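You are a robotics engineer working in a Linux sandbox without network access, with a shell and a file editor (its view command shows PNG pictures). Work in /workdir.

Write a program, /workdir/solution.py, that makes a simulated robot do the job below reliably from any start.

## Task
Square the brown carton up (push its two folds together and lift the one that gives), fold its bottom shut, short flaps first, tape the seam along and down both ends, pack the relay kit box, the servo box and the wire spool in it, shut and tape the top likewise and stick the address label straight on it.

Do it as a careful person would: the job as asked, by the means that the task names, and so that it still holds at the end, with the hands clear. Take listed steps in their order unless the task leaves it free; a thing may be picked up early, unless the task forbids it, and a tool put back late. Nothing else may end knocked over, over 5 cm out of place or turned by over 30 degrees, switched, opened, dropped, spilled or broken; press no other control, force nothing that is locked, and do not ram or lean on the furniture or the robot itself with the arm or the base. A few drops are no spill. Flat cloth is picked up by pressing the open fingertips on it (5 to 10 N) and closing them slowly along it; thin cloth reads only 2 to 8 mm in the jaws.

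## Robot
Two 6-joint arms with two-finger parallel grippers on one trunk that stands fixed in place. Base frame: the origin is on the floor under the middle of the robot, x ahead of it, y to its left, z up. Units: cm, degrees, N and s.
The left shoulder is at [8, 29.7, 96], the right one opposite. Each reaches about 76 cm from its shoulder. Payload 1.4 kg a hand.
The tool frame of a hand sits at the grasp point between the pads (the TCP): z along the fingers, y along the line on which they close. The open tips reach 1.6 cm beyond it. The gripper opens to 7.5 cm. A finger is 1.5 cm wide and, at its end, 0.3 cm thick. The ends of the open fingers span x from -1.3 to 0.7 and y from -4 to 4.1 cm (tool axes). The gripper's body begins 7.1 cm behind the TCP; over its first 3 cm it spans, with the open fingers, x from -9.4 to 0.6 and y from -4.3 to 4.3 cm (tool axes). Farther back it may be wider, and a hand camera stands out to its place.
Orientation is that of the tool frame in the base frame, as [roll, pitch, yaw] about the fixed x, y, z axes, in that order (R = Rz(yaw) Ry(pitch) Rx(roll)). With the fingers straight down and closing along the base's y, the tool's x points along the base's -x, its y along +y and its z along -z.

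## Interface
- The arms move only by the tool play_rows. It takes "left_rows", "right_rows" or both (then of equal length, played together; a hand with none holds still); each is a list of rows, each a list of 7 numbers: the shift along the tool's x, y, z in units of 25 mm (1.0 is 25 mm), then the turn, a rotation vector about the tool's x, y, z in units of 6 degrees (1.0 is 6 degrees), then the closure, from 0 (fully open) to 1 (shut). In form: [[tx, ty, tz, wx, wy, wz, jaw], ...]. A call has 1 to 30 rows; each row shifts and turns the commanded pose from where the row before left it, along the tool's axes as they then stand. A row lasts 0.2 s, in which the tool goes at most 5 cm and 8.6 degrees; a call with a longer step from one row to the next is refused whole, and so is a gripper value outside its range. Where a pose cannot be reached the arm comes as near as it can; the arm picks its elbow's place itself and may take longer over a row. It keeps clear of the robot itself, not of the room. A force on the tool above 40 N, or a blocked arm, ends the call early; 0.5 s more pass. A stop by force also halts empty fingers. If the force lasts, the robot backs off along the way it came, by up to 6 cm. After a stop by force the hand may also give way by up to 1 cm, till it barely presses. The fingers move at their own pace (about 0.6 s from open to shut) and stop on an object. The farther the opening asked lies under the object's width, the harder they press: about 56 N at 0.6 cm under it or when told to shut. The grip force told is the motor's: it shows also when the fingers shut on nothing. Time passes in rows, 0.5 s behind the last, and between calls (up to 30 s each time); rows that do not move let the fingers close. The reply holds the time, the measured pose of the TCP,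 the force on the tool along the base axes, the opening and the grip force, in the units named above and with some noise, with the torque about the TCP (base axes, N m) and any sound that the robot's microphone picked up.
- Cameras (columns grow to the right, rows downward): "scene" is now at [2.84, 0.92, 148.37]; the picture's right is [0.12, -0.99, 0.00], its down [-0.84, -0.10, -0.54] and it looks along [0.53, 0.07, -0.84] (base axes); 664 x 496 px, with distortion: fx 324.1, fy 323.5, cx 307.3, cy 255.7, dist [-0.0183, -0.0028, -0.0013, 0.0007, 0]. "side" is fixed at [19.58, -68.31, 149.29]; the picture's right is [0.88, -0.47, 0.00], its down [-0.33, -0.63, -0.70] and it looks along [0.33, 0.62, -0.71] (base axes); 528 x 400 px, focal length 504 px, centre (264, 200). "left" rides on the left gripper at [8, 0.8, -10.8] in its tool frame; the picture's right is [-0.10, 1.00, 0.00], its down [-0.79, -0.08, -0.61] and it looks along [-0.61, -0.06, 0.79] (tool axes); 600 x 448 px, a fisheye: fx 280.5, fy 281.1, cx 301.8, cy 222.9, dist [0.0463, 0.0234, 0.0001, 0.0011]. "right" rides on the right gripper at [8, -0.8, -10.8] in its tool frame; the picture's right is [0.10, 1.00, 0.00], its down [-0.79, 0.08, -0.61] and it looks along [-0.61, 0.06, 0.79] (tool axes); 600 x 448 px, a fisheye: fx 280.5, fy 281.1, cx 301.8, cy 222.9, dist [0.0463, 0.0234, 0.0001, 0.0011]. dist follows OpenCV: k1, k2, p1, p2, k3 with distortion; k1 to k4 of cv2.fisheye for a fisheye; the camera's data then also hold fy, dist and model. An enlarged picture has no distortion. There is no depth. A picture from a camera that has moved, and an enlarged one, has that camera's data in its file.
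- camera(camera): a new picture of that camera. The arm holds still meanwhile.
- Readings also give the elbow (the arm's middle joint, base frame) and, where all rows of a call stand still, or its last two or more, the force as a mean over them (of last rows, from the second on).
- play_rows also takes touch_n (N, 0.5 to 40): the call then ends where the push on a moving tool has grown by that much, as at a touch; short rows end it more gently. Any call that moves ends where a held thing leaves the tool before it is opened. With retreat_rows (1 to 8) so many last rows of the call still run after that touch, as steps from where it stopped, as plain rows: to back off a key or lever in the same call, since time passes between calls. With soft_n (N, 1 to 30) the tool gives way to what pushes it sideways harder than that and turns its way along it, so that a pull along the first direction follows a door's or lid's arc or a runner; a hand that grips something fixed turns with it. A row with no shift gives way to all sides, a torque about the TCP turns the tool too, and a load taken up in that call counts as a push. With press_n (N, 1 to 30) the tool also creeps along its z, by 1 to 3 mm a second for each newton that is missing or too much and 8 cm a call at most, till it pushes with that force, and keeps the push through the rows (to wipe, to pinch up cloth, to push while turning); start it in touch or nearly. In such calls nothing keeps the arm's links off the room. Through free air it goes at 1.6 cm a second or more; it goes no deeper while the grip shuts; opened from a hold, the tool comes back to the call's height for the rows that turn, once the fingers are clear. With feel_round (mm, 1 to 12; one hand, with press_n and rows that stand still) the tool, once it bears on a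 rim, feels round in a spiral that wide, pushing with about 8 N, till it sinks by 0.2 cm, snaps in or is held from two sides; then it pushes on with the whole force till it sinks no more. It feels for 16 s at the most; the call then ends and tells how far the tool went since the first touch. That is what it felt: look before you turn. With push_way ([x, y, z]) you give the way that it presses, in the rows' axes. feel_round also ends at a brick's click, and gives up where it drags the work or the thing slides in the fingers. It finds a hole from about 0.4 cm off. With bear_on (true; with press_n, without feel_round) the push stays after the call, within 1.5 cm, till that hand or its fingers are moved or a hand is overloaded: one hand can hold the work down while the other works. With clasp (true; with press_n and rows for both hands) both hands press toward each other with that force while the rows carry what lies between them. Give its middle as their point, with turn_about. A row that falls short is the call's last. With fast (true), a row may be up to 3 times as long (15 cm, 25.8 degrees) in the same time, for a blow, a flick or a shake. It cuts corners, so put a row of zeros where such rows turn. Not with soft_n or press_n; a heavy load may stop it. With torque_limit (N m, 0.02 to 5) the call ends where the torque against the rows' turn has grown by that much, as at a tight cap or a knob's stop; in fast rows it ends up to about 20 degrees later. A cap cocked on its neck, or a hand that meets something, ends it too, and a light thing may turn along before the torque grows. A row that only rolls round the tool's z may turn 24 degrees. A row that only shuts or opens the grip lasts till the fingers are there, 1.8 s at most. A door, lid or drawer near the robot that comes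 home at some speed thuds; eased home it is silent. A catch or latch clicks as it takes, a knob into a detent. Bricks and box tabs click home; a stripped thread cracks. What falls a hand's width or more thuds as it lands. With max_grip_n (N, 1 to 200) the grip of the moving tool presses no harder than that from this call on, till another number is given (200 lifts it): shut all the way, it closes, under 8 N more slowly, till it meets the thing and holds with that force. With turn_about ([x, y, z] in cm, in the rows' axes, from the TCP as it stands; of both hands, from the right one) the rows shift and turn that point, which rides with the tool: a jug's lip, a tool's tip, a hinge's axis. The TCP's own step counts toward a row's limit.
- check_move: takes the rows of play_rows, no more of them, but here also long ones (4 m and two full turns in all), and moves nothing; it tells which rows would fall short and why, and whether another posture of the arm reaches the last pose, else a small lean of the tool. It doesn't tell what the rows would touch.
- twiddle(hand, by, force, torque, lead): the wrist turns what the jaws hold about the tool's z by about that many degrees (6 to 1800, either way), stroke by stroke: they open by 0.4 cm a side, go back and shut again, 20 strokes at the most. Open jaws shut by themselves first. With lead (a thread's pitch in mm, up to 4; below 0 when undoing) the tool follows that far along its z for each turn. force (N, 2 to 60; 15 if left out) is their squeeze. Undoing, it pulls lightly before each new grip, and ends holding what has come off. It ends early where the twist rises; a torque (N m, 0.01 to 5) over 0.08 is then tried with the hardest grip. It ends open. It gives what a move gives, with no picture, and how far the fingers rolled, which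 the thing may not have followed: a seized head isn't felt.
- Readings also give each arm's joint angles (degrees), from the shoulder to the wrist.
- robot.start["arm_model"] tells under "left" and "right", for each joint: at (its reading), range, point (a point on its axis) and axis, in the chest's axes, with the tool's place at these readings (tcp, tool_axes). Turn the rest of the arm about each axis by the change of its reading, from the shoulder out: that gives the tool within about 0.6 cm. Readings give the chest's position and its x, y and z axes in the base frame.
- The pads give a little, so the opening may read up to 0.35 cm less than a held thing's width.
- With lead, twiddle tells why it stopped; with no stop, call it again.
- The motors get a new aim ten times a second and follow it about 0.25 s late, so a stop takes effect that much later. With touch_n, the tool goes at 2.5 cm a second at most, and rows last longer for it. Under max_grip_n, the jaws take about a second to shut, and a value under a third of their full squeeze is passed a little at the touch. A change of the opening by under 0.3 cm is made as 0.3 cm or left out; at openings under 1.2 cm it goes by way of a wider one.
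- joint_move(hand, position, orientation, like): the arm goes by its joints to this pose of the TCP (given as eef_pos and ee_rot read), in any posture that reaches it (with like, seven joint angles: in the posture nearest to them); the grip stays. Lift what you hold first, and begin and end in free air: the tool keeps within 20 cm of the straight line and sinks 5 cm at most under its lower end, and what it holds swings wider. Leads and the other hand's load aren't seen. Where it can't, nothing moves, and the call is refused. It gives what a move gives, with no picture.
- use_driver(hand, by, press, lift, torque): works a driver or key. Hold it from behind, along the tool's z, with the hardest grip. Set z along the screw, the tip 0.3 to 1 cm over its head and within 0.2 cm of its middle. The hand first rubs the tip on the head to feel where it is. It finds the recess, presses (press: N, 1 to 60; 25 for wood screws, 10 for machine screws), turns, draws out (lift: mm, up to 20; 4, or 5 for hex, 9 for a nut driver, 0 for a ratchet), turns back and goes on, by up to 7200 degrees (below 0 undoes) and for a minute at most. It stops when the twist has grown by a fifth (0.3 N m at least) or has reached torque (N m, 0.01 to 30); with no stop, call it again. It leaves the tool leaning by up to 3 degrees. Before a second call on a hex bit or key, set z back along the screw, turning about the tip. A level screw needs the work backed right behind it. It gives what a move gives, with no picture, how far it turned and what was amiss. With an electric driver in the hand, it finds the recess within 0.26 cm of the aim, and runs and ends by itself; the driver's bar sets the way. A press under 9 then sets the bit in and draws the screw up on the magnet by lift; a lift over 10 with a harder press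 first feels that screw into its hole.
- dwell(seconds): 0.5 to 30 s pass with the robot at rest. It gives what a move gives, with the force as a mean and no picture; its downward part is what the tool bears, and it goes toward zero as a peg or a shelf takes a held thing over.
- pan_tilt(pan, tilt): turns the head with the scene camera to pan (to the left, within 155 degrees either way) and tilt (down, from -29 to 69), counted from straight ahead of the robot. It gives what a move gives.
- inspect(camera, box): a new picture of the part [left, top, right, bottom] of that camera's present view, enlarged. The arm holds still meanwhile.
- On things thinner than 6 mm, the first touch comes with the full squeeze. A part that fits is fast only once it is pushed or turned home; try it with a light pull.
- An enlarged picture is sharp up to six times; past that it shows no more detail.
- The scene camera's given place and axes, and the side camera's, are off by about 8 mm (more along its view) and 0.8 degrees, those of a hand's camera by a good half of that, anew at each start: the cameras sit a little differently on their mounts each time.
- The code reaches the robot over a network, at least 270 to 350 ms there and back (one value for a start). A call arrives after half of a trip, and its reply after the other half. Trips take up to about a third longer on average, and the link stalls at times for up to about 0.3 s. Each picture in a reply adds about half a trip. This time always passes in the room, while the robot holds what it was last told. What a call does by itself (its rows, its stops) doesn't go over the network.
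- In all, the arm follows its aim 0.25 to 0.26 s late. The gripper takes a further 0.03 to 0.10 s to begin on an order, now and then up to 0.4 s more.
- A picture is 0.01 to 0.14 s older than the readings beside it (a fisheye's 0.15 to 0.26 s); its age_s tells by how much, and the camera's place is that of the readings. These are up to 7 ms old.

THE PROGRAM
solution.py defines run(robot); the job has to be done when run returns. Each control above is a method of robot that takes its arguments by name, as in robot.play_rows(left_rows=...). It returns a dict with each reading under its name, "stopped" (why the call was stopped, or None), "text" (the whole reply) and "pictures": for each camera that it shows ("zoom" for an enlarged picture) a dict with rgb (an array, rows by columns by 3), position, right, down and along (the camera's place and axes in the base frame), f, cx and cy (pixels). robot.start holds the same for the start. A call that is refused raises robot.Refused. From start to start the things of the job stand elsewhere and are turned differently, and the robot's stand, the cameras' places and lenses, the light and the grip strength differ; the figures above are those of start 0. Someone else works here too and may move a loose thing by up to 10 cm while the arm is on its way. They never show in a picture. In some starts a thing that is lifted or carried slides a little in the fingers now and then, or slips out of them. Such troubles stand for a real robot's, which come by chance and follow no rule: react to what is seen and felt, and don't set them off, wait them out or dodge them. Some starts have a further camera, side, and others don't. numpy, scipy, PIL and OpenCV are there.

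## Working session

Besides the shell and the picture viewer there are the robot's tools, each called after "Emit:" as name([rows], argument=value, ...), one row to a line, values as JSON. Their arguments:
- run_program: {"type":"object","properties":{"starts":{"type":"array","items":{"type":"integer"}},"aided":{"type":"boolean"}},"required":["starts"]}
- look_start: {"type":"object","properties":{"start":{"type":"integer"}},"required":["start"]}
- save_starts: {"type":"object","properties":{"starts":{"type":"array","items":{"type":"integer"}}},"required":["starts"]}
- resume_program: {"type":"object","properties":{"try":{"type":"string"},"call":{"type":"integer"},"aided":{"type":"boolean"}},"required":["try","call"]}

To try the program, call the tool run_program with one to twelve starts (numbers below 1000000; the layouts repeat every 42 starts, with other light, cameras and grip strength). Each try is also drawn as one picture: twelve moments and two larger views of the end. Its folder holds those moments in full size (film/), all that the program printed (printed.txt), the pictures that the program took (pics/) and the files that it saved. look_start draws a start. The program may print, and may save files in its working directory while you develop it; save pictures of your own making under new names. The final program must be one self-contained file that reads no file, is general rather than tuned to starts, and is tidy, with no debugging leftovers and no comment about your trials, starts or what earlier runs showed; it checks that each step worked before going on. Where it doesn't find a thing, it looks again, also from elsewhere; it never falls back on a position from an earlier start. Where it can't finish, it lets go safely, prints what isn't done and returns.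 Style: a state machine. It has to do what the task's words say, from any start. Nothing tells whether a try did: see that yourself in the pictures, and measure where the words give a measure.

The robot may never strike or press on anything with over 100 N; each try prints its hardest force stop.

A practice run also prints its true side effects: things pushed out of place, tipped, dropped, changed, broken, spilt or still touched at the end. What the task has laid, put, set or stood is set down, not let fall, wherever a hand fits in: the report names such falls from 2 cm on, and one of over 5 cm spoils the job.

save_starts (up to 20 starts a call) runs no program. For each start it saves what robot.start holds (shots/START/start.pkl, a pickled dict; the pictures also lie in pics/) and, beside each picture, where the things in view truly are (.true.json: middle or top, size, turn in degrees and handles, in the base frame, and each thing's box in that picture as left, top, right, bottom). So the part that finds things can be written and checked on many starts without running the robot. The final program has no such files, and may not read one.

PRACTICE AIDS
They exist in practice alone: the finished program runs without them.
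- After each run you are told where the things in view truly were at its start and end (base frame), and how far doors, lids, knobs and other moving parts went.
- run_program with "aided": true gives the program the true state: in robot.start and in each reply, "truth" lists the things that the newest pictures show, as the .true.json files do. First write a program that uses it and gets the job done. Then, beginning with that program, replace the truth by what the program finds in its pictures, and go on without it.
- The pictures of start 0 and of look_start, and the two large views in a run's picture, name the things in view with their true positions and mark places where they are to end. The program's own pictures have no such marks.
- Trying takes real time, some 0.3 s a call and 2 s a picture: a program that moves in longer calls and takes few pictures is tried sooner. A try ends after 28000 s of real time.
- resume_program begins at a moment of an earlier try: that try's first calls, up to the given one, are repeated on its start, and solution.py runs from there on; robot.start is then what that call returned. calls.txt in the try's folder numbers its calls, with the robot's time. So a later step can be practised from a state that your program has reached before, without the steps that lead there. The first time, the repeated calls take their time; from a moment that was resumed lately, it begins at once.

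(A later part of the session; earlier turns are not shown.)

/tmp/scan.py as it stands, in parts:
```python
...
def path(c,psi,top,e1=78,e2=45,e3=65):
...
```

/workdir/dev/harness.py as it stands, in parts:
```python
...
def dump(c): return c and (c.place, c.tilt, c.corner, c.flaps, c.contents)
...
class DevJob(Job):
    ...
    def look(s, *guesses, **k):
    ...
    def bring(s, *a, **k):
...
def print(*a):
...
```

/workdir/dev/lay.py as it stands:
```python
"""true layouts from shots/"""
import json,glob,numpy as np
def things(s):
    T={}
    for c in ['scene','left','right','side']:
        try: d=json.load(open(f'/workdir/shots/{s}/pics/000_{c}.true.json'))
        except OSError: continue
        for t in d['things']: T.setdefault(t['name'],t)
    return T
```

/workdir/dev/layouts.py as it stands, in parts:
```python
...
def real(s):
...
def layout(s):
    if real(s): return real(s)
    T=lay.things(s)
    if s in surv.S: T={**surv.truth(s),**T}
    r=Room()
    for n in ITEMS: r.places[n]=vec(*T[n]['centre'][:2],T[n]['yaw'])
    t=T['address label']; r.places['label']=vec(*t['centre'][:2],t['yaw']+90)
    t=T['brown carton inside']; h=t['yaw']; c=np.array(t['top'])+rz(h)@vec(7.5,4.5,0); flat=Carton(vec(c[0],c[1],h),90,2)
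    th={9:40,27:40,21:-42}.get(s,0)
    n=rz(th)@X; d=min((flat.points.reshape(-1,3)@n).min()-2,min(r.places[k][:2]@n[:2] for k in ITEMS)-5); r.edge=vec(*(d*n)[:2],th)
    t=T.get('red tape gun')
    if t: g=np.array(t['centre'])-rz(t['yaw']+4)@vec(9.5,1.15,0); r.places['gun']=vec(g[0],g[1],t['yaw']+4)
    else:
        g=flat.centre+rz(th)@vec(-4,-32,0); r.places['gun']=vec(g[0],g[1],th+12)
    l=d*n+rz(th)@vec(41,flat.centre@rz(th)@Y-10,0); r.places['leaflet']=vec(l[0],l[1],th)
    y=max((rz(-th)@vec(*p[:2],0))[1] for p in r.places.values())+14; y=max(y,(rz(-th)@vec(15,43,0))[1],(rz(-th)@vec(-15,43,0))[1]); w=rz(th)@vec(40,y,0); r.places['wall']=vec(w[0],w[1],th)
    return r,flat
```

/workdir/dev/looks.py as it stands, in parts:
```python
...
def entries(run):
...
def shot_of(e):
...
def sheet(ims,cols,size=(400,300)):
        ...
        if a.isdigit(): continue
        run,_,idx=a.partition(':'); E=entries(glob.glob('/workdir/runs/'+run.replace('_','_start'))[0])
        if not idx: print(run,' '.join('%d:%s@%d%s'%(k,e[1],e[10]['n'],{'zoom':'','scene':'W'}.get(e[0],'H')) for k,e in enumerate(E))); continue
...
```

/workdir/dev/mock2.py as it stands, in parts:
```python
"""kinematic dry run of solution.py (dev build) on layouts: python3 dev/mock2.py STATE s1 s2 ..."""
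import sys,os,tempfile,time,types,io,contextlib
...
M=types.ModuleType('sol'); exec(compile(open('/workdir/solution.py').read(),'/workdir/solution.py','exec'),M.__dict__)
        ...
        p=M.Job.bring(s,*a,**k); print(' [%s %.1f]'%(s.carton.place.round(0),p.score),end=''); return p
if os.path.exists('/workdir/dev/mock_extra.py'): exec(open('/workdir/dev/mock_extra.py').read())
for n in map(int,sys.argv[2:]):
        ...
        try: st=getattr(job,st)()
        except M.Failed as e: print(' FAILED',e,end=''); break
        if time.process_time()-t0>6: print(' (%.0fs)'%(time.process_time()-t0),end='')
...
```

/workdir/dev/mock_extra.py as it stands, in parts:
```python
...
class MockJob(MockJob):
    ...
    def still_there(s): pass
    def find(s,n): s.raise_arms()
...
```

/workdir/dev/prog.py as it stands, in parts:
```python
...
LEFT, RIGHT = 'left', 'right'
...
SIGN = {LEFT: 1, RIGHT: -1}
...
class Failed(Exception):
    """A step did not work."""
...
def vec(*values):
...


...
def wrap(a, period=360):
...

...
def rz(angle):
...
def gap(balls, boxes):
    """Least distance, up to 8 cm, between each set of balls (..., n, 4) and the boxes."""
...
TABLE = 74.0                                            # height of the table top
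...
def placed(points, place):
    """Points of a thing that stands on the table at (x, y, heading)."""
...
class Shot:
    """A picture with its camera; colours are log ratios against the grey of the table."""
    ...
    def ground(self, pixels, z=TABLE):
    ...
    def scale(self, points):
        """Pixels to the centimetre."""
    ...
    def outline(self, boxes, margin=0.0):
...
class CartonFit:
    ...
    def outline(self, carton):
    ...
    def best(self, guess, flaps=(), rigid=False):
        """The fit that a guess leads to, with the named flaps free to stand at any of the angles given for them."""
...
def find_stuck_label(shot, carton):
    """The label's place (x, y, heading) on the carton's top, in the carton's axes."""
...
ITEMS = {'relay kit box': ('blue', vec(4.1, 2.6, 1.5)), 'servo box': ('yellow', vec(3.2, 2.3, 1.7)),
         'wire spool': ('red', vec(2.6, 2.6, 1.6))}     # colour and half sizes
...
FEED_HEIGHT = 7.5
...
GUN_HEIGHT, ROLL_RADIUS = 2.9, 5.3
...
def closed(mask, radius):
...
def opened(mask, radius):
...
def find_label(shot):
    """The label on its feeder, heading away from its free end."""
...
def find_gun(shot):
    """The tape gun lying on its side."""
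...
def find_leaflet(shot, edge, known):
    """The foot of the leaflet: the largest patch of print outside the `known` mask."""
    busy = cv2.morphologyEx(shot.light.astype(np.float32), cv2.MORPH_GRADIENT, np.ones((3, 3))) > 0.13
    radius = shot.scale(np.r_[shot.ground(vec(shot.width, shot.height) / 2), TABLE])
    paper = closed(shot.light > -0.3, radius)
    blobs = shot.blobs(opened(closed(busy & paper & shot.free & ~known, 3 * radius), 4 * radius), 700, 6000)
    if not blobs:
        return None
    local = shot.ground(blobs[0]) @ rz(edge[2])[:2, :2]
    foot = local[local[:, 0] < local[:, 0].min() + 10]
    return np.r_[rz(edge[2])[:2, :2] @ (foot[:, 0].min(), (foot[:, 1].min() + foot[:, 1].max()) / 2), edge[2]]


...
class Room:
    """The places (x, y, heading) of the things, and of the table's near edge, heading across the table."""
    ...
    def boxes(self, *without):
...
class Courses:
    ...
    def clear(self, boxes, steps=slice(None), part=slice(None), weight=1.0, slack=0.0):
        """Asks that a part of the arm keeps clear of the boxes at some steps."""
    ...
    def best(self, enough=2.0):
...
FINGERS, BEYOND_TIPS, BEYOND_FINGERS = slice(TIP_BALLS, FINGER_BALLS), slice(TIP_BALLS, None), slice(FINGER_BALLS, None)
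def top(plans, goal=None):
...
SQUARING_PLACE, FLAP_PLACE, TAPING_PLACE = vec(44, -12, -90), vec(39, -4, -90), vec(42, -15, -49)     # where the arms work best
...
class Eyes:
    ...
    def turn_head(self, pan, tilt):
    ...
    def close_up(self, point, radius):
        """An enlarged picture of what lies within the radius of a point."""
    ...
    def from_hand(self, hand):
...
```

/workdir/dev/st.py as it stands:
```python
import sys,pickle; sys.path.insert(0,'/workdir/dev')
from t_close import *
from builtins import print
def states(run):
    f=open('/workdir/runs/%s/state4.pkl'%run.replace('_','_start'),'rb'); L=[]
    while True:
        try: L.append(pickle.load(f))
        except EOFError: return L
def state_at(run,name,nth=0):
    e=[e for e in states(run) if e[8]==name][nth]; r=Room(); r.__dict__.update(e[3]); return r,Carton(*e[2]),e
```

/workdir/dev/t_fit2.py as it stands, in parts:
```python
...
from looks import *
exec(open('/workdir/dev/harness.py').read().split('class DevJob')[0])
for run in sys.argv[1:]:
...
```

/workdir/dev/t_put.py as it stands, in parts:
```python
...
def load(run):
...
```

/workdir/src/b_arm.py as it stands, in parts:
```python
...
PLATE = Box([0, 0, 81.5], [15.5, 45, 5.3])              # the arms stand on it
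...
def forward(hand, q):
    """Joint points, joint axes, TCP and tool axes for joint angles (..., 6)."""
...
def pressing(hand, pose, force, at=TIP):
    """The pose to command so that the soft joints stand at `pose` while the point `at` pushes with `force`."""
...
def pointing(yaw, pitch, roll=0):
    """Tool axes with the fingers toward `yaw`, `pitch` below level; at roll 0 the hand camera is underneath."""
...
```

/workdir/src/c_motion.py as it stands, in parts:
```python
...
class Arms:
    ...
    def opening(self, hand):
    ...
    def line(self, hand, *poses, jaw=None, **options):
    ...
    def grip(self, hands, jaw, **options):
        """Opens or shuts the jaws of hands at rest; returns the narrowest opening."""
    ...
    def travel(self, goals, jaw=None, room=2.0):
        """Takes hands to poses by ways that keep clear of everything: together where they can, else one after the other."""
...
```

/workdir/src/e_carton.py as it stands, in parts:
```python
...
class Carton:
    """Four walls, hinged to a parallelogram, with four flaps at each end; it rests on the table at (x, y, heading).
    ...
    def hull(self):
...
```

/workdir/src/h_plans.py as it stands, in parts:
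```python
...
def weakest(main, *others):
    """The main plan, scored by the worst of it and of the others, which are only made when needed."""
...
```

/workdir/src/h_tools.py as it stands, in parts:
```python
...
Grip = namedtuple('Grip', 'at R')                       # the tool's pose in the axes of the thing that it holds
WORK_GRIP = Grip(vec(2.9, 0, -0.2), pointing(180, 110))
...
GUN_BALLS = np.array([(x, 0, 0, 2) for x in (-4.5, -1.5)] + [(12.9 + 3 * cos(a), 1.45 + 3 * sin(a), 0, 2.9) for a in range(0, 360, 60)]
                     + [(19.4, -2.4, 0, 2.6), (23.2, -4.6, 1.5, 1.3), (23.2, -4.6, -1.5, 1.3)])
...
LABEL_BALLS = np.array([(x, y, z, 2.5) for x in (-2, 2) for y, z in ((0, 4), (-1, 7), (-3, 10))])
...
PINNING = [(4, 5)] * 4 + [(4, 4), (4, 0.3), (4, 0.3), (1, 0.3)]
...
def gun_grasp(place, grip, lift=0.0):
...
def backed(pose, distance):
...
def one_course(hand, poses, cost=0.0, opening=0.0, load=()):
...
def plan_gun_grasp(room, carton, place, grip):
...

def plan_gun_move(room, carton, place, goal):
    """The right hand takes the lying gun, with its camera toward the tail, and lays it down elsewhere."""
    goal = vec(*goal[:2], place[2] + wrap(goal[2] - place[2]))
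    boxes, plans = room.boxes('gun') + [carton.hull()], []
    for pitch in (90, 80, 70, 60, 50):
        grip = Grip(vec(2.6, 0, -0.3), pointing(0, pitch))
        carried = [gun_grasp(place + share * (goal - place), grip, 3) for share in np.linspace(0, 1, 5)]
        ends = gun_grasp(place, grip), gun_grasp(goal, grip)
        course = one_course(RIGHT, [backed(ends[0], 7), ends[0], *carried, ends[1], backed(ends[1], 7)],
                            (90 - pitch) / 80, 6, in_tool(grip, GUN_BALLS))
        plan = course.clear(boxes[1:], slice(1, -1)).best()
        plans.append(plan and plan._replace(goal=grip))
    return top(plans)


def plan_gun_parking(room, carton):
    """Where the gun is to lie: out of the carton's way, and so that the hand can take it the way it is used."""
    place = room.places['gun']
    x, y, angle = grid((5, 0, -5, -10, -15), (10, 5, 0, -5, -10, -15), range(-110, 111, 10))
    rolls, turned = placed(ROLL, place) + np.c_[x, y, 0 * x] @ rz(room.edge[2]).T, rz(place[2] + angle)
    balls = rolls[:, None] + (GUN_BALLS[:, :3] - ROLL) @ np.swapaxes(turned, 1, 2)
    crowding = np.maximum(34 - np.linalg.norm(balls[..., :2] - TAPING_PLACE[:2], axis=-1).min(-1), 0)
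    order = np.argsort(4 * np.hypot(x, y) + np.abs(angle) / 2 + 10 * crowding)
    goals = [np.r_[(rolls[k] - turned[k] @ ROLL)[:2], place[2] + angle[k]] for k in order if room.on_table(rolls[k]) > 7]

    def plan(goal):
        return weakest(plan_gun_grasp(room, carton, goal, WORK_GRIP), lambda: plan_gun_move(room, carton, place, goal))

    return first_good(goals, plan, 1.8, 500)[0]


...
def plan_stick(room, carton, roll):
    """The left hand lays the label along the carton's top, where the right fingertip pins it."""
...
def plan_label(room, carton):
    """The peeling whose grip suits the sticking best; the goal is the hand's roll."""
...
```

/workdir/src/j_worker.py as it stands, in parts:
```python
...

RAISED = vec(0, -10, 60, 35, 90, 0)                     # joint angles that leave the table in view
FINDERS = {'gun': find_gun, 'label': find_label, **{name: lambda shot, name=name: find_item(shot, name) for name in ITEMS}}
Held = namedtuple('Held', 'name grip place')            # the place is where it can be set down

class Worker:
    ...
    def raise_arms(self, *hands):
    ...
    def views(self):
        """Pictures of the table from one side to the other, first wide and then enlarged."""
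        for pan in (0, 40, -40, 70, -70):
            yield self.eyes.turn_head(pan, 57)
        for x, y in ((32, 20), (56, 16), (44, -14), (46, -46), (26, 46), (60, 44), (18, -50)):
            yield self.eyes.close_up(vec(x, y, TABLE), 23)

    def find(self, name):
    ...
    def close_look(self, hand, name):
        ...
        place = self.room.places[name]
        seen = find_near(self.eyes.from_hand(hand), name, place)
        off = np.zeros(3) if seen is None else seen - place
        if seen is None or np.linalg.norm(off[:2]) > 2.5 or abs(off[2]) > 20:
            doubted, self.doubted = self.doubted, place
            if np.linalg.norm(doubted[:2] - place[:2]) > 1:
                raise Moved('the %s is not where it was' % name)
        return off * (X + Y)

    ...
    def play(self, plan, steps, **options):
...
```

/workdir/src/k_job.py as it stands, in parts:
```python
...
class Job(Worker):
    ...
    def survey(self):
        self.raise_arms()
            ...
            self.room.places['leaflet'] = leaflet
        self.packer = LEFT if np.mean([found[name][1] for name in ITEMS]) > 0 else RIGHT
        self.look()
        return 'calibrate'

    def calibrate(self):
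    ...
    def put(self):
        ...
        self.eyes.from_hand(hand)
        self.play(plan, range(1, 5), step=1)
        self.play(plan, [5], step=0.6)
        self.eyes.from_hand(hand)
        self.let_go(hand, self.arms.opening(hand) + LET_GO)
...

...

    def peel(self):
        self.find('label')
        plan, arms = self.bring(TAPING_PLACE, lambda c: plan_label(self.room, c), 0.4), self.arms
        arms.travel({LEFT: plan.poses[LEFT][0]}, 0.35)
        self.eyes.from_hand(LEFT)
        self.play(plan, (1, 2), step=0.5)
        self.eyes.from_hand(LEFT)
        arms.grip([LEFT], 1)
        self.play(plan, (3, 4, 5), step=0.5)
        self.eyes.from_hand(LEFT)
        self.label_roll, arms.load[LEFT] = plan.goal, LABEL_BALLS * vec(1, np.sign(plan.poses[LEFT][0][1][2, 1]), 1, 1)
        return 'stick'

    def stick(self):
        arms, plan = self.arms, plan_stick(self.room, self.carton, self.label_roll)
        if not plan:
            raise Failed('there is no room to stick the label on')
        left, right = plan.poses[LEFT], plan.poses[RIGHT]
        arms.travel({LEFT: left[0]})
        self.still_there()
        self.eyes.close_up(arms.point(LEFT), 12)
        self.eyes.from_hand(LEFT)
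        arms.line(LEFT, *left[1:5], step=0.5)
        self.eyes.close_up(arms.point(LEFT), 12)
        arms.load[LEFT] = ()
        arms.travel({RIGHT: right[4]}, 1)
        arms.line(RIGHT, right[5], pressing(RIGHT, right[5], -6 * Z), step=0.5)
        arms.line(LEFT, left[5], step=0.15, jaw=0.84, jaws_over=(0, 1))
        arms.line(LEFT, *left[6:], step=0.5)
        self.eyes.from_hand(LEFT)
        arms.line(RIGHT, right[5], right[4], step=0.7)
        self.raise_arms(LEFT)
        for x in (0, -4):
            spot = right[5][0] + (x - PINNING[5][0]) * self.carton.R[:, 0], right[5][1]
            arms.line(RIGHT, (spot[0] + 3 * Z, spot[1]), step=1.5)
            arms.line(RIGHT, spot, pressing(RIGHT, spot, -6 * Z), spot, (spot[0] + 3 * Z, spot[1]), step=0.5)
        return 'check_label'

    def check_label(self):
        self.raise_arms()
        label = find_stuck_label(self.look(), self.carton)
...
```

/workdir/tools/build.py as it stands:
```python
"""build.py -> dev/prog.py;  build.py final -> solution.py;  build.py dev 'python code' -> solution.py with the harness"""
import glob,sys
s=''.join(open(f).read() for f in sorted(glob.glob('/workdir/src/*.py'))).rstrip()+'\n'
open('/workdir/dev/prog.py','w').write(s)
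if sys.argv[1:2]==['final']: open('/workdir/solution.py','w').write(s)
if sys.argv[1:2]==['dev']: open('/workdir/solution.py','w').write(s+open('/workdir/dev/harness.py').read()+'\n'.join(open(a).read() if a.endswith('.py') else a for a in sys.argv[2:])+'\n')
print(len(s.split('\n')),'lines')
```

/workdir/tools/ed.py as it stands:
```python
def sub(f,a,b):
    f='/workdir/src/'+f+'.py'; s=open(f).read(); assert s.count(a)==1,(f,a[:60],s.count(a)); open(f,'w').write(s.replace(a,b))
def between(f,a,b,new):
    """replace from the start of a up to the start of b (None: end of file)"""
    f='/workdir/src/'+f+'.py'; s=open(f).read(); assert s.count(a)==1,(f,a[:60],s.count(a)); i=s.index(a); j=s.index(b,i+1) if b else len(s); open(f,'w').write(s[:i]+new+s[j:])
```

View /workdir/view/m.png

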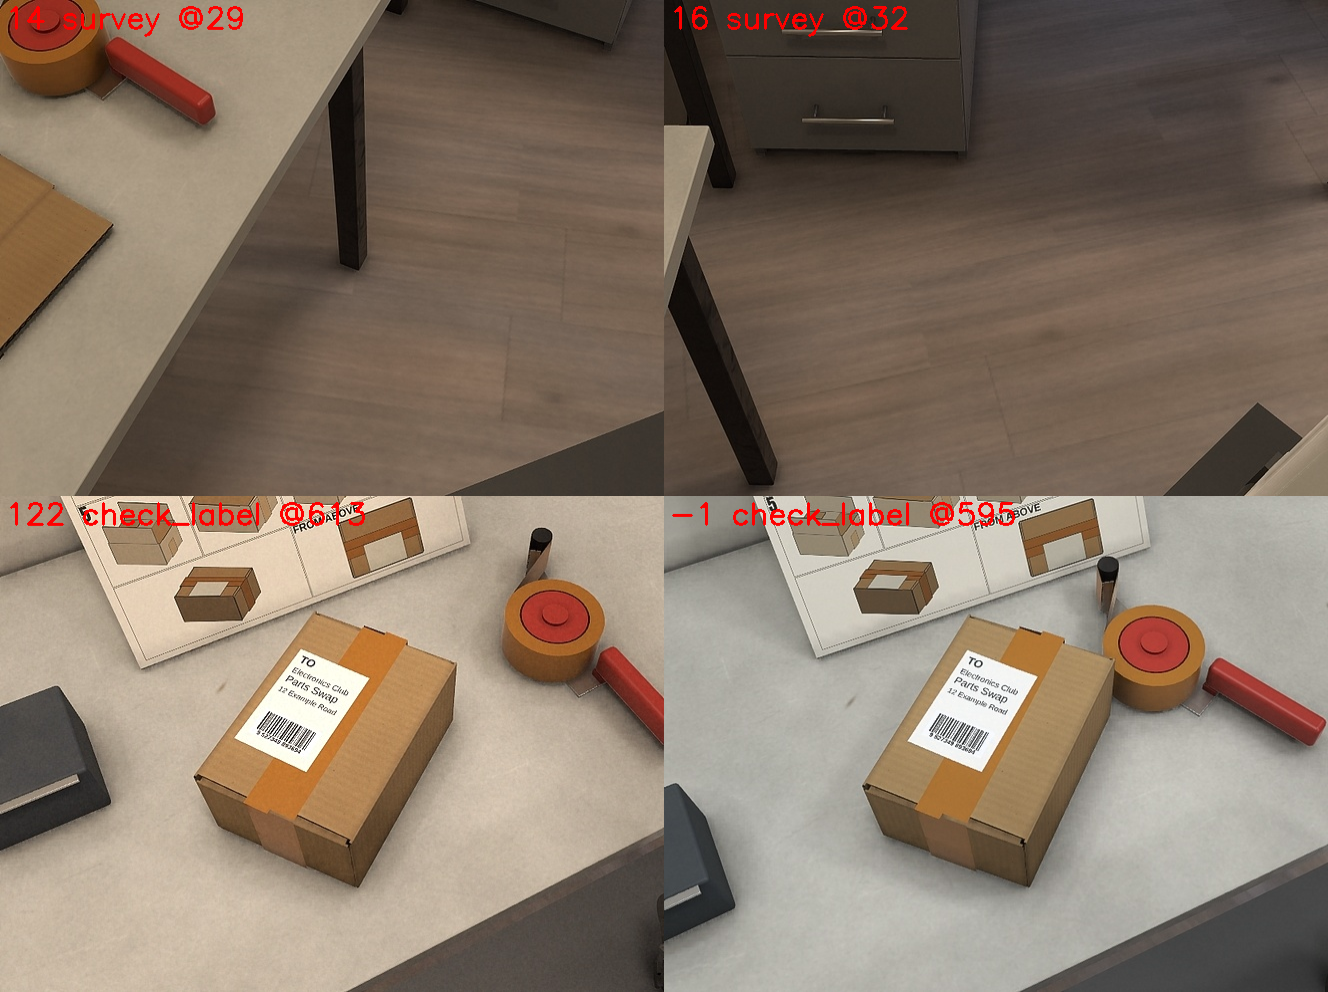

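```bash
cd /workdir && PYTHONPATH=tools python3 - <<'E'
from ed import *
between('k_job',"    def peel(self):",None,'''    def peel(self):
        self.find('label')
        plan, arms = self.bring(TAPING_PLACE, lambda c: plan_label(self.room, c), 0.4), self.arms
        arms.travel({LEFT: plan.poses[LEFT][0]}, 0.35)
        self.play(plan, (1, 2), step=0.5)
        arms.grip([LEFT], 1)
        self.play(plan, (3, 4, 5), step=0.5)
        self.label_roll, arms.load[LEFT] = plan.goal, LABEL_BALLS * vec(1, np.sign(plan.poses[LEFT][0][1][2, 1]), 1, 1)
        return 'stick'

    def sticking(self):
        plan = plan_stick(self.room, self.carton, self.label_roll)
        if not plan:
            raise Failed('there is no room to stick the label on')
        return plan.poses[LEFT], plan.poses[RIGHT]

    def stick(self):
        """Lays the label on the carton, pins its far end and lets go of its near end."""
        arms, (left, right) = self.arms, self.sticking()
        if arms.opening(LEFT) > 0.6:
            return 'smooth'
        arms.travel({LEFT: left[0]})
        if find_label(self.eyes.close_up(placed(FEED_HEIGHT * Z, self.room.places['label']), 14)) is not None:
            arms.load[LEFT] = ()
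            return 'peel'
        self.still_there()
        arms.line(LEFT, *left[1:5], step=0.5)
        arms.load[LEFT] = ()
        arms.travel({RIGHT: right[4]}, 1)
        arms.line(RIGHT, right[5], pressing(RIGHT, right[5], -6 * Z), step=0.5)
        arms.line(LEFT, left[5], step=0.15, jaw=0.84, jaws_over=(0, 1))
        arms.line(LEFT, *left[6:], step=0.5)
        arms.line(RIGHT, right[5], right[4], step=0.7)
        return 'smooth'

    def smooth(self):
        """Presses the middle and the near end of the label down."""
        self.raise_arms(LEFT)
        pin, R = self.sticking()[1][5]
        for x in (0, -4):
            spot = pin + (x - PINNING[5][0]) * self.carton.R[:, 0], R
            above = spot[0] + 3 * Z, R
            self.arms.travel({RIGHT: above}, 1)
            self.arms.line(RIGHT, spot, pressing(RIGHT, spot, -6 * Z), spot, above, step=0.5)
        return 'check_label'

    def check_label(self):
        self.raise_arms()
        label = find_stuck_label(self.look(), self.carton)
        if label is None:
            raise Failed('the label is not to be seen on the carton')
        print('%s: the label is %.0f degrees off the seam.' % ('Done' if abs(label[2]) < 10 else 'Not done', abs(label[2])))
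        return None


''')
sub('k_job',"""        self.eyes.from_hand(hand)
        self.play(plan, range(1, 5), step=1)
        self.play(plan, [5], step=0.6)
        self.eyes.from_hand(hand)
""","""        self.play(plan, range(1, 5), step=1)
        self.play(plan, [5], step=0.6)
""")
sub('j_worker',"""# joint angles that leave the table in view
""","""# joint angles that leave the table in view
LEANING = vec(20, 40, 35, 10, 90, 0)                    # and such that uncover what lies beside the shoulder
""")
sub('j_worker','''        """Pictures of the table from one side to the other, first wide and then enlarged."""
        for pan in (0, 40, -40, 70, -70):
            yield self.eyes.turn_head(pan, 57)
        for x, y in ((32, 20), (56, 16), (44, -14), (46, -46), (26, 46), (60, 44), (18, -50)):
            yield self.eyes.close_up(vec(x, y, TABLE), 23)
''','''        """Pictures of the table: wide ones from side to side, enlarged ones, and such with an arm out of the way."""
        for pan in (0, 40, -40):
            yield self.eyes.turn_head(pan, 57)
        for x, y in ((32, 20), (56, 16), (44, -14), (46, -46), (60, 44)):
            yield self.eyes.close_up(vec(x, y, TABLE), 23)
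        for hand in (RIGHT, LEFT):
            self.arms.travel({hand: forward(hand, LEANING)[2:]})
            yield self.eyes.turn_head(70 * SIGN[hand], 57)
            yield self.eyes.close_up(vec(16, 55 * SIGN[hand], TABLE), 23)
            self.raise_arms(hand)
''')
sub('k_job',"""        self.packer = LEFT if np.mean([found[name][1] for name in ITEMS]) > 0 else RIGHT
        self.look()
""","""        self.packer = LEFT if np.mean([found[name][1] for name in ITEMS]) > 0 else RIGHT
        self.raise_arms()
        self.look()
""")
E
python3 - <<'E'
s=open('/workdir/dev/harness.py').read()
s=s.replace("if a and re.match(r'\\w+: ', str(a[0])):","if a and re.match(r'[\\w ]+: ', str(a[0])) and a[0][0] != ' ':")
open('/workdir/dev/harness.py','w').write(s)
s=open('/workdir/dev/mock_extra.py').read()
s=s.replace("M.LOG=","M.find_label=lambda *a:None\nM.LOG=")
open('/workdir/dev/mock_extra.py','w').write(s)
E
sed -n 1,12p dev/t_survey.py; ls shots/29 shots/29/pics
```

```text
"""all finders on the survey pictures of all runs, against the truth"""
import sys,glob; sys.path.insert(0,'dev')
from st import *
for d in sorted(glob.glob('runs/%s_start*'%sys.argv[1])):
    run=d[5:].replace('start',''); L=load(run); S=states(run)
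    if len(L)<4 or L[0][1]!='survey': continue
    mount=[e for e in L if e[1]!='survey' or e[0]=='zoom']; mount=(mount or L[-1:])[0][3]; out=[]
    for i in (0,2,3):
        e=list(L[i]); e[3]=mount; s=shot_of(e); T=e[9]
        for n in ITEMS:
            p=find_item(s,n)
            if n in T: out.append('-' if p is None else '%.1f'%np.linalg.norm(p[:2]-T[n]['centre'][:2]))
shots/29:
pics
start.pkl

shots/29/pics:
000_left.json
000_left.png
000_left.true.json
000_right.json
000_right.png
000_right.true.json
000_scene.json
000_scene.png
000_scene.true.json
000_side.json
000_side.png
000_side.true.json
```

```bash
cd /workdir && python3 tools/build.py dev && cat > /tmp/t.py <<'E'
import sys,time,pickle; sys.path.insert(0,'/workdir/dev')
from layouts import *
G={}
for s in range(42):
    st=pickle.load(open('/workdir/shots/%d/start.pkl'%s,'rb')); out=[]
    for cam,pic in st['pictures'].items():
        try: g=find_gun(Shot(pic))
        except Exception as e: g=None
        if g is not None: out.append(g)
    if out: G[s]=out[0]
    if not real(s): print(s,[o.round() for o in out],layout(s)[0].places['gun'].round())
pickle.dump(G,open('/workdir/dev/guns.pkl','wb'))
E
python3 /tmp/t.py | sed 's/array//g; s/  */ /g'
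```

```text
2529 lines
9 [] [66. -4. 36.]
16 [([ 39., -45., 9.])] [ 39. -45. 12.]
17 [] [ 36. -41. 12.]
19 [([ 41., -39., 21.])] [ 41. -43. 30.]
21 [] [ 3. -56. -29.]
23 [([ 31., -47., 8.]), ([ 35., -43., -2.])] [ 36. -48. 12.]
24 [([ 44., -39., 1.])] [ 45. -42. 2.]
25 [([ 41., -42., 4.])] [ 46. -43. 12.]
26 [([ 42., -47., -18.])] [ 44. -46. 12.]
27 [] [72. 0. 53.]
29 [([ 41., -47., 16.]), ([ 37., -47., 7.])] [ 38. -50. 12.]
30 [([ 37., -47., 6.]), ([ 38., -47., 5.])] [ 44. -48. 12.]
31 [([ 51., -46., 21.])] [ 51. -47. 22.]
32 [([ 37., -38., -4.])] [ 38. -42. 12.]
33 [] [ 42. -49. 12.]
34 [] [ 45. -48. 12.]
35 [([ 37., -48., 24.]), ([ 35., -47., 19.]), ([ 37., -47., 23.])] [ 35. -49. 12.]
36 [] [ 45. -50. 12.]
37 [([ 42., -53., 23.])] [ 48. -52. 12.]
38 [] [ 42. -47. 12.]
39 [([ 38., -48., 8.]), ([ 36., -45., 0.])] [ 40. -48. 12.]
41 [([ 35., -49., 5.]), ([ 33., -45., 1.])] [ 35. -50. 12.]
```

```bash
cd /workdir && python3 - <<'E'
s=open('dev/layouts.py').read()
s=s.replace("    l=d*n+rz(th)","    import pickle; G=pickle.load(open('/workdir/dev/guns.pkl','rb'))\n    if s in G: r.places['gun']=G[s]\n    l=d*n+rz(th)")
open('dev/layouts.py','w').write(s)
s=open('dev/mock2.py').read()
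s=s.replace("except M.Failed as e: print(' FAILED',e,end=''); break","except Exception as e: print(' FAILED',repr(e)[:100],end=''); break")
open('dev/mock2.py','w').write(s)
open('dev/mockall.sh','w').write('''#!/bin/bash
# dev/mockall.sh END layouts... : dry runs on two cores, short report
cd /workdir; export OMP_NUM_THREADS=1 OPENBLAS_NUM_THREADS=1; E=$1; shift; rm -f /tmp/mock_*.txt
printf '%s\\n' "$@" | xargs -P2 -I{} sh -c "python3 dev/mock2.py $E {} > /tmp/mock_{}.txt 2>&1"
for n in "$@"; do cat /tmp/mock_$n.txt | tr -d '\\n' | sed 's/\\[\\[[^]]*\\] \\(1\\.[0-9]\\|2\\.0\\|0\\.[6-9]\\)\\]//g; s/ | \\(park_gun\\|true_up\\|fetch_gun\\|tape\\|check_in\\|put\\|return_gun\\|check_label\\|smooth\\|stick\\|turn_round\\)//g; s/Done: the label is 0 degrees off the seam./ OK/; s/  */ /g; s/\\. / /g; s/ | /,/g; s/fold_long/L/g; s/fold_short/S/g; s/square_up/sq/g; s/stand_up/up/g; s/turn_over/T/g; s/pick/p/g; s/ ,/,/g'; echo; done
''')
E
chmod +x dev/mockall.sh; dev/mockall.sh END $(seq 0 41) > /tmp/all.txt 2>&1; cat /tmp/all.txt
```

```text
Still running in the background as job /tmp/bash_jobs.1000/34af711713fc (pid 13735).
```

```bash
cat /tmp/all.txt
```

```text
0,sq,up,S,L,L,L,T,up,p,shift,p,p,shift,p,p,p,p,p,S,L,L,L,peel OK t=1237 cpu=26
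1,sq (10s),sq,sq,up,S,L,L,L,T,up,p,p,p,p,p,p,S,L,L,L,peel OK t=1275 cpu=40
2,sq (11s),sq,up [[ 44 -15 -107.] 0.5],S,L,L,L,T,up,p [[ 50 -3 -131.] 0.5],p,p,p,p,p,S,L,L,L,peel OK t=1261 cpu=38
3,sq,up,S,L,L,L,T,up,p,p,p,p,shift,p,p,p,S,L,L,L,peel OK t=1235 cpu=27
4,sq (22s),sq,up,S,L,L,L,T,up,p,shift,p,p,p,p,p,p,S,L,L,L,peel OK t=1252 cpu=47
5,sq,up,S,L,L,L,T,up,p,shift,p [[ 44 -12 -106.] 0.4],p,p,p,p,p,S,L,L,L,peel OK t=1201 cpu=20
6,sq (22s),sq,up,S,L,L,L,T,up,p [[ 41 -12 -137.] 0.5],p,p,p,p,p,S,L,L,L,peel OK t=1247 cpu=50
7,sq,sq,sq,sq,sq,sq,up,S,L,L,L,T,up,p [[ 38 -9 -146.] 0.2] (6s),p,p,p,p,p,S,L,L,L,peel OK t=1339 cpu=56
8,sq,up [[ 44 -12 -112.] 0.5],S,L,L,L,T,up,p,p,p,p,p,p,S,L,L,L,peel OK t=1209 cpu=29
9,sq (14s),sq,up,S,L FAILED Failed('there is no room to work on the carton') t=247 cpu=51
10,sq,sq,up,S,L,L,L,T,up,p,p,p,p,shift,p,p,p,S,L,L,L,peel OK t=1243 cpu=32
11,sq,up,S,L,L,L,T,up,p,shift,p,p,p,p,p,p,S,L,L,L,peel OK t=1228 cpu=25
12,sq,up,S,L,L,L,T,up,p,p,p,p,p,p,S,L,L,L,peel OK t=1175 cpu=24
13,sq (21s),sq,up,S,L,L,L,T,up,p,shift,p,p,p,p,p,p,S,L,L,L,peel OK t=1253 cpu=49
14,sq,up,S,L,L,L,T,up,p [[ 41 -15 -129.] 0.5] (7s),p,p,p,p,p,S,L,L,L,peel OK t=1205 cpu=30
15,sq (19s),sq,up,S,L,L,L,T,up,p,p,p,p,p,p,S,L,L,L,peel OK t=1231 cpu=45
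16,sq,up,S,L,L,L,T,up,p,p,p,p,p,p,S,L,L,L,peel OK t=1193 cpu=28
17,sq,up,S,L,L,L,T,up,p,p,p,p,p,p,S,L,L,L,peel OK t=1202 cpu=32
18,sq (19s),sq,up,S,L,L,L,T,up,p,p,p,p,p,p,S,L,L,L,peel OK t=1233 cpu=48
19 (6s),sq,up,S,L,L,L FAILED Failed('the gun cannot be taken in hand') t=299 cpu=26
20,sq (38s),sq,up,S,L,L,L,T,up,p,shift,p [[ 38 -9 -126.] 0.5],p,p,p,p,p,S,L,L,L,peel OK t=1269 cpu=69
21,sq (7s),sq,up [[ 36 -25 -103.] -1.4],S,L,L,L,T,up,p,p,shift,p,p,p,shift,p,p,p,S,L,L,L,peel OK t=1275 cpu=46
22,sq,up,S,L,L,L,T,up,p,p,p,p,p,p,S,L,L,L,peel OK t=1201 cpu=27
23,sq (17s),sq,up,S,L,L,L,T,up,p,p,p,p,p,p,S,L,L,L,peel OK t=1227 cpu=44
24,sq,sq,up,S,L,L,L,T,up,p,shift,p [[ 44 -9 -145.] 0.5],p,p [[ 44 -12 -147.] 0.4],p,p,p,S,L,L,L,peel OK t=1269 cpu=37
25,sq,up,S,L,L,L,T,up,p [[ 41 -12 -127.] 0.5],p,p,p,p,p,S,L,L,L,peel OK t=1196 cpu=26
26,sq (24s),sq,up,S,L,L,L,T,up,p [[ 38 -12 -138.] 0.2] (8s),p,p [[ 50 -6 -123.] -0.0] (20s),p,p,p,S,L,L,L,peel OK t=1258 cpu=89
27,sq,sq,up [[ 44 15 -65.] 0.5],S,L FAILED Failed('there is no room to work on the carton') t=247 cpu=62
28,sq,sq,up,S,L,L,L,T,up,p,shift,p [[ 35 -3 -142.] 0.2] (9s),p,p [[ 35 -3 -172.] 0.4],p,p,p,S,L,L,L,peel OK t=1205 cpu=40
29 (7s),sq,up,S,L (10s),L,L FAILED Failed('the gun cannot be taken in hand') t=301 cpu=41
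30,sq (27s),sq,up [[ 44 -16 -95.] 0.5],S,L,L,L,T,up,p,p,p [[ 38 -15 -140.] 0.3],p,p,p,S,L,L,L,peel OK t=1177 cpu=55
31,sq (8s),sq,up,S,L,L,L FAILED Failed('the gun cannot be taken in hand') t=321 cpu=23
32,sq,up,S,L,L,L,T,up,p,p,p,p,p,p,S,L,L,L,peel OK t=1196 cpu=32
33,sq (12s),sq,up,S,L,L,L,T,up,p,p,shift,p,p,p,p,p,S,L,L,L,peel OK t=1247 cpu=47
34 (6s),sq,sq,up,S,L,L,L FAILED Failed('the gun cannot be taken in hand') t=323 cpu=37
35,sq (25s),sq,up,S,L,L,L,T,up,p [[ 35 -18 -143.] 0.5] (9s),p,p,p,p,p,S,L,L,L,peel OK t=1240 cpu=66
36,sq (31s),sq,up,S,L,L,L,T,up [[ 44 -9 -89.] 0.5],p [[ 47 -9 -102.] 0.3],p,p,p,p [[ 44 -6 -133.] 0.4],p,S,L,L,L,peel OK t=1203 cpu=57
37,sq (17s),sq,up [[ 47 -15 -96.] 0.5],S,L FAILED Failed('there is no room to work on the carton') t=303 cpu=83
38,sq (10s),sq,up,S,L,L,L FAILED Failed('the gun cannot be taken in hand') t=324 cpu=37
39,sq,sq,up,S,L [[ 35 -27 -58.] 0.1],L,L,T,up,p,p,p,p,p,p,S,L,L,L,peel OK t=1227 cpu=33
40,sq (23s),sq,up,S,L,L,L,T,up,p,shift,p,p,p,p,p,p,S,L,L,L,peel FAILED Failed('there is no room to work on the carton') t=1262 cpu=114
41,sq,up,S,L,L,L,T,up,p [[ 35 -18 -133.] 0.5] (15s),p,p,p,p,p,S,L,L,L,peel OK t=1203 cpu=50
```

```bash
cd /workdir && cat > /tmp/t.py <<'E'
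import sys,time,pickle; sys.path.insert(0,'/workdir/dev')
from layouts import *
for s in range(42):
    if real(s):
        r,f=layout(s); l=r.places.get('leaflet'); print(s,None if l is None else (l[:2]-[r.edge[0],0]).round().tolist(),round(r.places['wall'][1]),end=' | ')
print()
for s in (19,29,31,34,38,1,3):
    r,f=layout(s); g=r.places['gun']; p=plan_gun_parking(r,f); c=Carton(vec(41,-15,-49),0,90,(50,90,50,90,0,0,0,0))
    a=p is not None and plan_gun_grasp(r,c,p,WORK_GRIP); b=p is not None and plan_gun_grasp(r,f,p,WORK_GRIP)
    print(s,g,r.places.get('leaflet'),'park',p,a and a.score,b and b.score)
E
python3 /tmp/t.py
```

```text
0 [41.0, -22.0] 43 | 1 None 43 | 2 None 43 | 3 [42.0, -20.0] 43 | 4 [37.0, -14.0] 49 | 5 None 43 | 6 [38.0, -19.0] 43 | 7 [42.0, -20.0] 43 | 8 None 43 | 10 [41.0, -16.0] 49 | 11 [41.0, -21.0] 43 | 12 None 43 | 13 [40.0, -21.0] 43 | 14 [40.0, -15.0] 43 | 15 [40.0, -15.0] 48 | 18 [36.0, -20.0] 43 | 20 [35.0, -20.0] 43 | 22 [41.0, -17.0] 43 | 28 [42.0, -17.0] 46 | 40 [36.0, 1.0] 45 | 
19 [ 41.48 -39.02  20.79] [ 65.18 -18.88   0.  ] park None False False
29 [ 40.54 -46.67  15.97] [ 62.86 -28.24   0.  ] park None False False
31 [ 51.49 -45.88  21.49] [ 74.06 -24.38   0.  ] park None False False
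34 [ 45.21 -48.11  12.  ] [ 70.12 -26.11   0.  ] park None False False
38 [ 42.06 -46.64  12.  ] [ 65.   -24.64   0.  ] park None False False
1 [ 44.48 -46.2   16.96] None park None False False
3 [ 46.46 -46.55  20.29] [ 71.64 -20.33  -0.1 ] park [ 42.63 -58.47  30.29] 2.0 2.0
```

```bash
cd /workdir && cat > /tmp/t.py <<'E'
import sys,glob; sys.path.insert(0,'/workdir/dev')
from st import *
from looks import *
from builtins import print
ims=[]
for run in ('070_1','068_2','061_5','061_8','061_12','070_10'):
    E=entries('/workdir/runs/'+run.replace('_','_start')); S=states(run)[1]; r=Room(); r.__dict__.update(S[3]); c=Carton(*S[2])
    shots=[]
    for e in E[:4]: e=list(e); e[3]=S[5][0]; shots.append(shot_of(e))
    r.places.pop('leaflet',0); r.places.pop('wall')
    out=[]
    for shot in shots:
        known = shot.outline(r.boxes()[1:] + [c.hull(), PLATE], 1.2); out.append(find_leaflet(shot,r.edge,known))
    print(run,r.edge,out)
    shot=shots[0]; known = shot.outline(r.boxes()[1:] + [c.hull(), PLATE], 1.2)
    busy = cv2.morphologyEx(shot.light.astype(np.float32), cv2.MORPH_GRADIENT, np.ones((3, 3))) > 0.13
    radius = shot.scale(np.r_[shot.ground(vec(shot.width, shot.height) / 2), TABLE])
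    m=opened(closed(busy & closed(shot.light > -0.3, radius) & shot.free & ~known, 3 * radius), 4 * radius)
    im=shot.picture['rgb'][:,:,::-1].copy(); im[m,1]=255; ims.append(im)
sheet(ims,3,(500,375))
E
python3 /tmp/t.py | sed 's/array//g; s/  */ /g'
```

```text
070_1 [30.9 -0.3 -0.6] [None, ([ 73.4, -27.1, -0.6]), None, None]
068_2 [35.9 -0.7 -1.1] [None, None, None, None]
061_5 [29.6 0.1 0.1] [([ 68.9, -19.5, 0.1]), ([ 70.3, -23.6, 0.1]), None, None]
061_8 [35.1 -0.1 -0.1] [None, None, None, None]
061_12 [30.4 -0.2 -0.4] [None, None, None, None]
070_10 [21. -0.2 -0.6] [([ 62.7, -15.6, -0.6]), ([ 63.5, -19.5, -0.6]), ([ 63.2, -15.7, -0.6]), ([ 62.4, -15.9, -0.6])]
```

View /workdir/view/m.png

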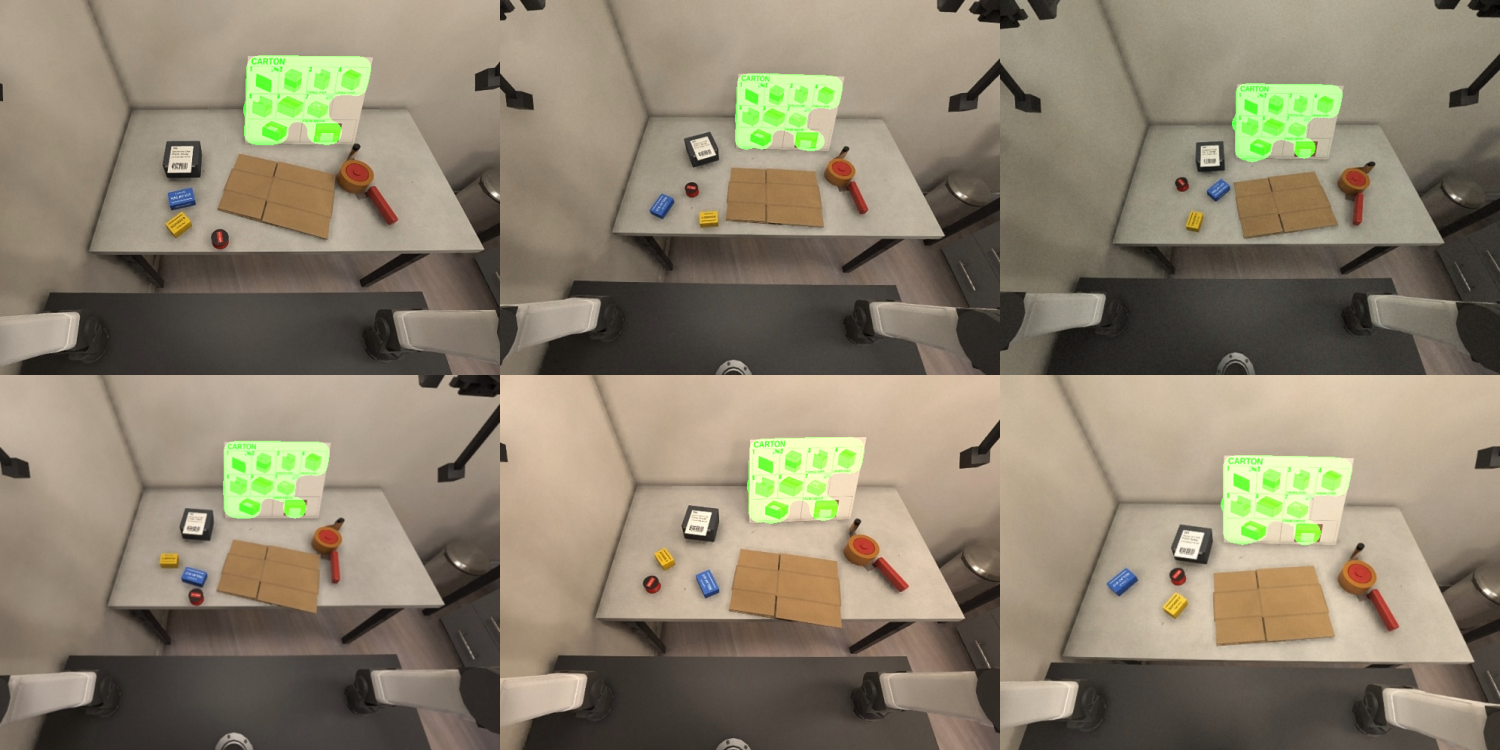

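```bash
cd /workdir && PYTHONPATH=tools python3 - <<'E'
from ed import *
sub('e_things',"4 * radius), 700, 6000)","4 * radius), 400, 6000, TABLE + 15)")
between('h_tools',"def plan_gun_move(","def plan_gun_parking(",'''def gun_gap(place, boxes, lift=0.0):
    return gap(np.c_[placed(GUN_BALLS[:, :3] + (GUN_HEIGHT + lift) * Z, place), GUN_BALLS[:, 3]], boxes)


def plan_gun_move(room, carton, place, goal):
    """The right hand takes the lying gun, with its camera toward the tail, and lays it down elsewhere."""
    goal = vec(*goal[:2], place[2] + wrap(goal[2] - place[2]))
    boxes, plans = room.boxes('gun')[1:] + [carton.hull()], []
    way = np.linspace(place, goal, 5)
    gaps = [gun_gap(spot, boxes, 3) for spot in way]
    if min(gaps) < min(gaps[0], gaps[-1], 1) - 0.7:
        return None
    for pitch in (90, 80, 70, 60, 50):
        grip = Grip(vec(2.6, 0, -0.3), pointing(0, pitch))
        ends = gun_grasp(place, grip), gun_grasp(goal, grip)
        poses = [backed(ends[0], 7), ends[0], *[gun_grasp(spot, grip, 3) for spot in way], ends[1], backed(ends[1], 7)]
        plans.append(top([one_course(RIGHT, poses, (90 - pitch) / 80, 6).clear(boxes, part=BEYOND_FINGERS).best()], grip))
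    return top(plans)


''')
sub('h_tools',"""        return weakest(plan_gun_grasp(room, carton, goal, WORK_GRIP), lambda: plan_gun_move(room, carton, place, goal))
""","""        clear = gun_gap(goal, room.boxes('gun')[1:] + [carton.hull()]) > 1.5
        return clear and weakest(plan_gun_grasp(room, carton, goal, WORK_GRIP), lambda: plan_gun_move(room, carton, place, goal))
""")
E
python3 tools/build.py dev; sed -i 's/^sheet.*//' /tmp/t.py; python3 /tmp/t.py | sed 's/array//g; s/  */ /g' | cut -c1-150; cat > /tmp/t.py <<'E'
import sys,time,pickle; sys.path.insert(0,'/workdir/dev')
from layouts import *
for s in range(42):
    r,f=layout(s); g=r.places['gun']; t=time.time(); p=plan_gun_parking(r,f); c=Carton(vec(41,-15,-49),0,90,(50,90,50,90,0,0,0,0))
    a=p is not None and plan_gun_grasp(r,c,p,WORK_GRIP); b=p is not None and plan_gun_move(r,c,p,g)
    print(s,g.round(),p if p is None else p.round(),a and round(a.score,1),b and round(b.score,1),'%.0fs'%(time.time()-t))
E
python3 /tmp/t.py | sed 's/\. / /g; s/\.\]/]/g; s/  */ /g' | pr -3 -t -w 150
```

```text
2535 lines
070_1 [30.9 -0.3 -0.6] [([ 73.5, -23.8, -0.6]), ([ 73.4, -27.1, -0.6]), ([ 73.1, -23.6, -0.6]), ([ 73.2, -23.6, -0.6])]
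068_2 [35.9 -0.7 -1.1] [([ 76.8, -21. , -1.1]), ([ 76.9, -23.1, -1.1]), ([ 75.6, -19.4, -1.1]), ([ 76.8, -20.1, -1.1])]
061_5 [29.6 0.1 0.1] [([ 68.9, -19.5, 0.1]), ([ 70.3, -23.6, 0.1]), ([ 69.8, -19.9, 0.1]), ([ 69.9, -20. , 0.1])]
061_8 [35.1 -0.1 -0.1] [([ 78.1, -15.7, -0.1]), ([ 78.4, -19.3, -0.1]), ([ 77.9, -16.8, -0.1]), ([ 77.3, -17.3, -0.1])]
061_12 [30.4 -0.2 -0.4] [([ 71.2, -26.1, -0.4]), ([ 72.2, -29.6, -0.4]), ([ 71.4, -27.3, -0.4]), ([ 71.1, -27.3, -0.4])]
070_10 [21. -0.2 -0.6] [([ 62.7, -15.6, -0.6]), ([ 63.5, -19.5, -0.6]), ([ 63.2, -15.7, -0.6]), ([ 62.4, -15.9, -0.6])]
0 [ 43 -42 -8] [ 46 -56 32] 1.7 1.9 0s		  14 [ 44 -40 -5] [ 47 -58 35] 2.0 1.8 0s	    28 [ 36 -41 17] [ 37 -58 27] 2.0 2.0 0s
1 [ 44 -46 17] [ 40 -58 27] 2.0 2.0 0s		  15 [ 34 -49 25] [ 34 -59 25] 2.0 2.0 0s	    29 [ 41 -47 16] [ 37 -59 26] 2.0 2.0 0s
2 [ 50 -46 7] [ 48 -57 37] 2.0 1.9 0s		  16 [ 39 -45 9] [ 41 -59 29] 2.0 2.0 0s	    30 [ 37 -47 6] [ 38 -56 26] 1.9 2.0 0s
3 [ 46 -47 20] [ 43 -58 30] 2.0 2.0 0s		  17 [ 36 -41 12] [ 32 -58 22] 2.0 2.0 0s	    31 [ 51 -46 21] [ 48 -58 31] 1.6 1.8 0s
4 [ 34 -39 9] [ 40 -58 29] 2.0 2.0 0s		  18 [ 30 -42 4] [ 30 -59 14] 1.9 2.0 0s	    32 [ 37 -38 -4] [ 39 -59 26] 2.0 2.0 0s
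5 [ 43 -46 -17] [ 46 -57 33] 1.9 1.9 0s		  19 [ 41 -39 21] [ 43 -56 31] 1.9 2.0 0s	    33 [ 42 -49 12] [ 44 -58 32] 2.0 1.9 0s
6 [ 36 -44 -3] [ 31 -58 17] 2.0 2.0 0s		  20 [ 31 -43 -15] [ 31 -60 15] 1.9 2.0 0s	    34 [ 45 -48 12] [ 42 -57 32] 2.0 2.0 0s
7 [ 37 -46 3] [ 45 -57 33] 2.0 1.9 0s		  21 [ 3 -56 -29] [ 2 -58 -19] 2.0 2.0 0s	    35 [ 37 -48 24] [ 37 -58 24] 2.0 2.0 0s
8 [ 50 -38 -9] [ 54 -53 41] 1.8 1.6 0s		  22 [ 35 -36 -16] [ 37 -60 24] 2.0 2.0 0s	    36 [ 45 -50 12] [ 47 -59 32] 2.0 1.8 0s
9 [66 -4 36] None False False 1s		  23 [ 31 -47 8] [ 31 -59 18] 2.0 2.0 0s	    37 [ 42 -53 23] [ 43 -60 33] 2.0 2.0 0s
10 [ 36 -47 15] [ 36 -59 25] 2.0 2.0 0s		  24 [ 44 -39 1] [ 48 -57 41] 2.0 1.8 0s	    38 [ 42 -47 12] [ 44 -61 32] 2.0 1.9 0s
11 [ 37 -46 4] [ 45 -57 34] 2.0 1.9 0s		  25 [ 41 -42 4] [ 44 -58 34] 2.0 2.0 0s	    39 [ 38 -48 8] [ 40 -57 28] 2.0 2.0 0s
12 [ 45 -54 25] [ 47 -56 35] 2.0 1.9 0s		  26 [ 42 -47 -18] [ 44 -62 32] 2.0 1.8 0s	    40 [ 28 -43 17] [ 28 -58 17] 2.0 2.0 0s
13 [ 32 -47 7] [ 28 -59 17] 2.0 2.0 0s		  27 [72 0 53] None False False 1s		    41 [ 35 -49 5] [ 37 -58 25] 2.0 2.0 0s
```

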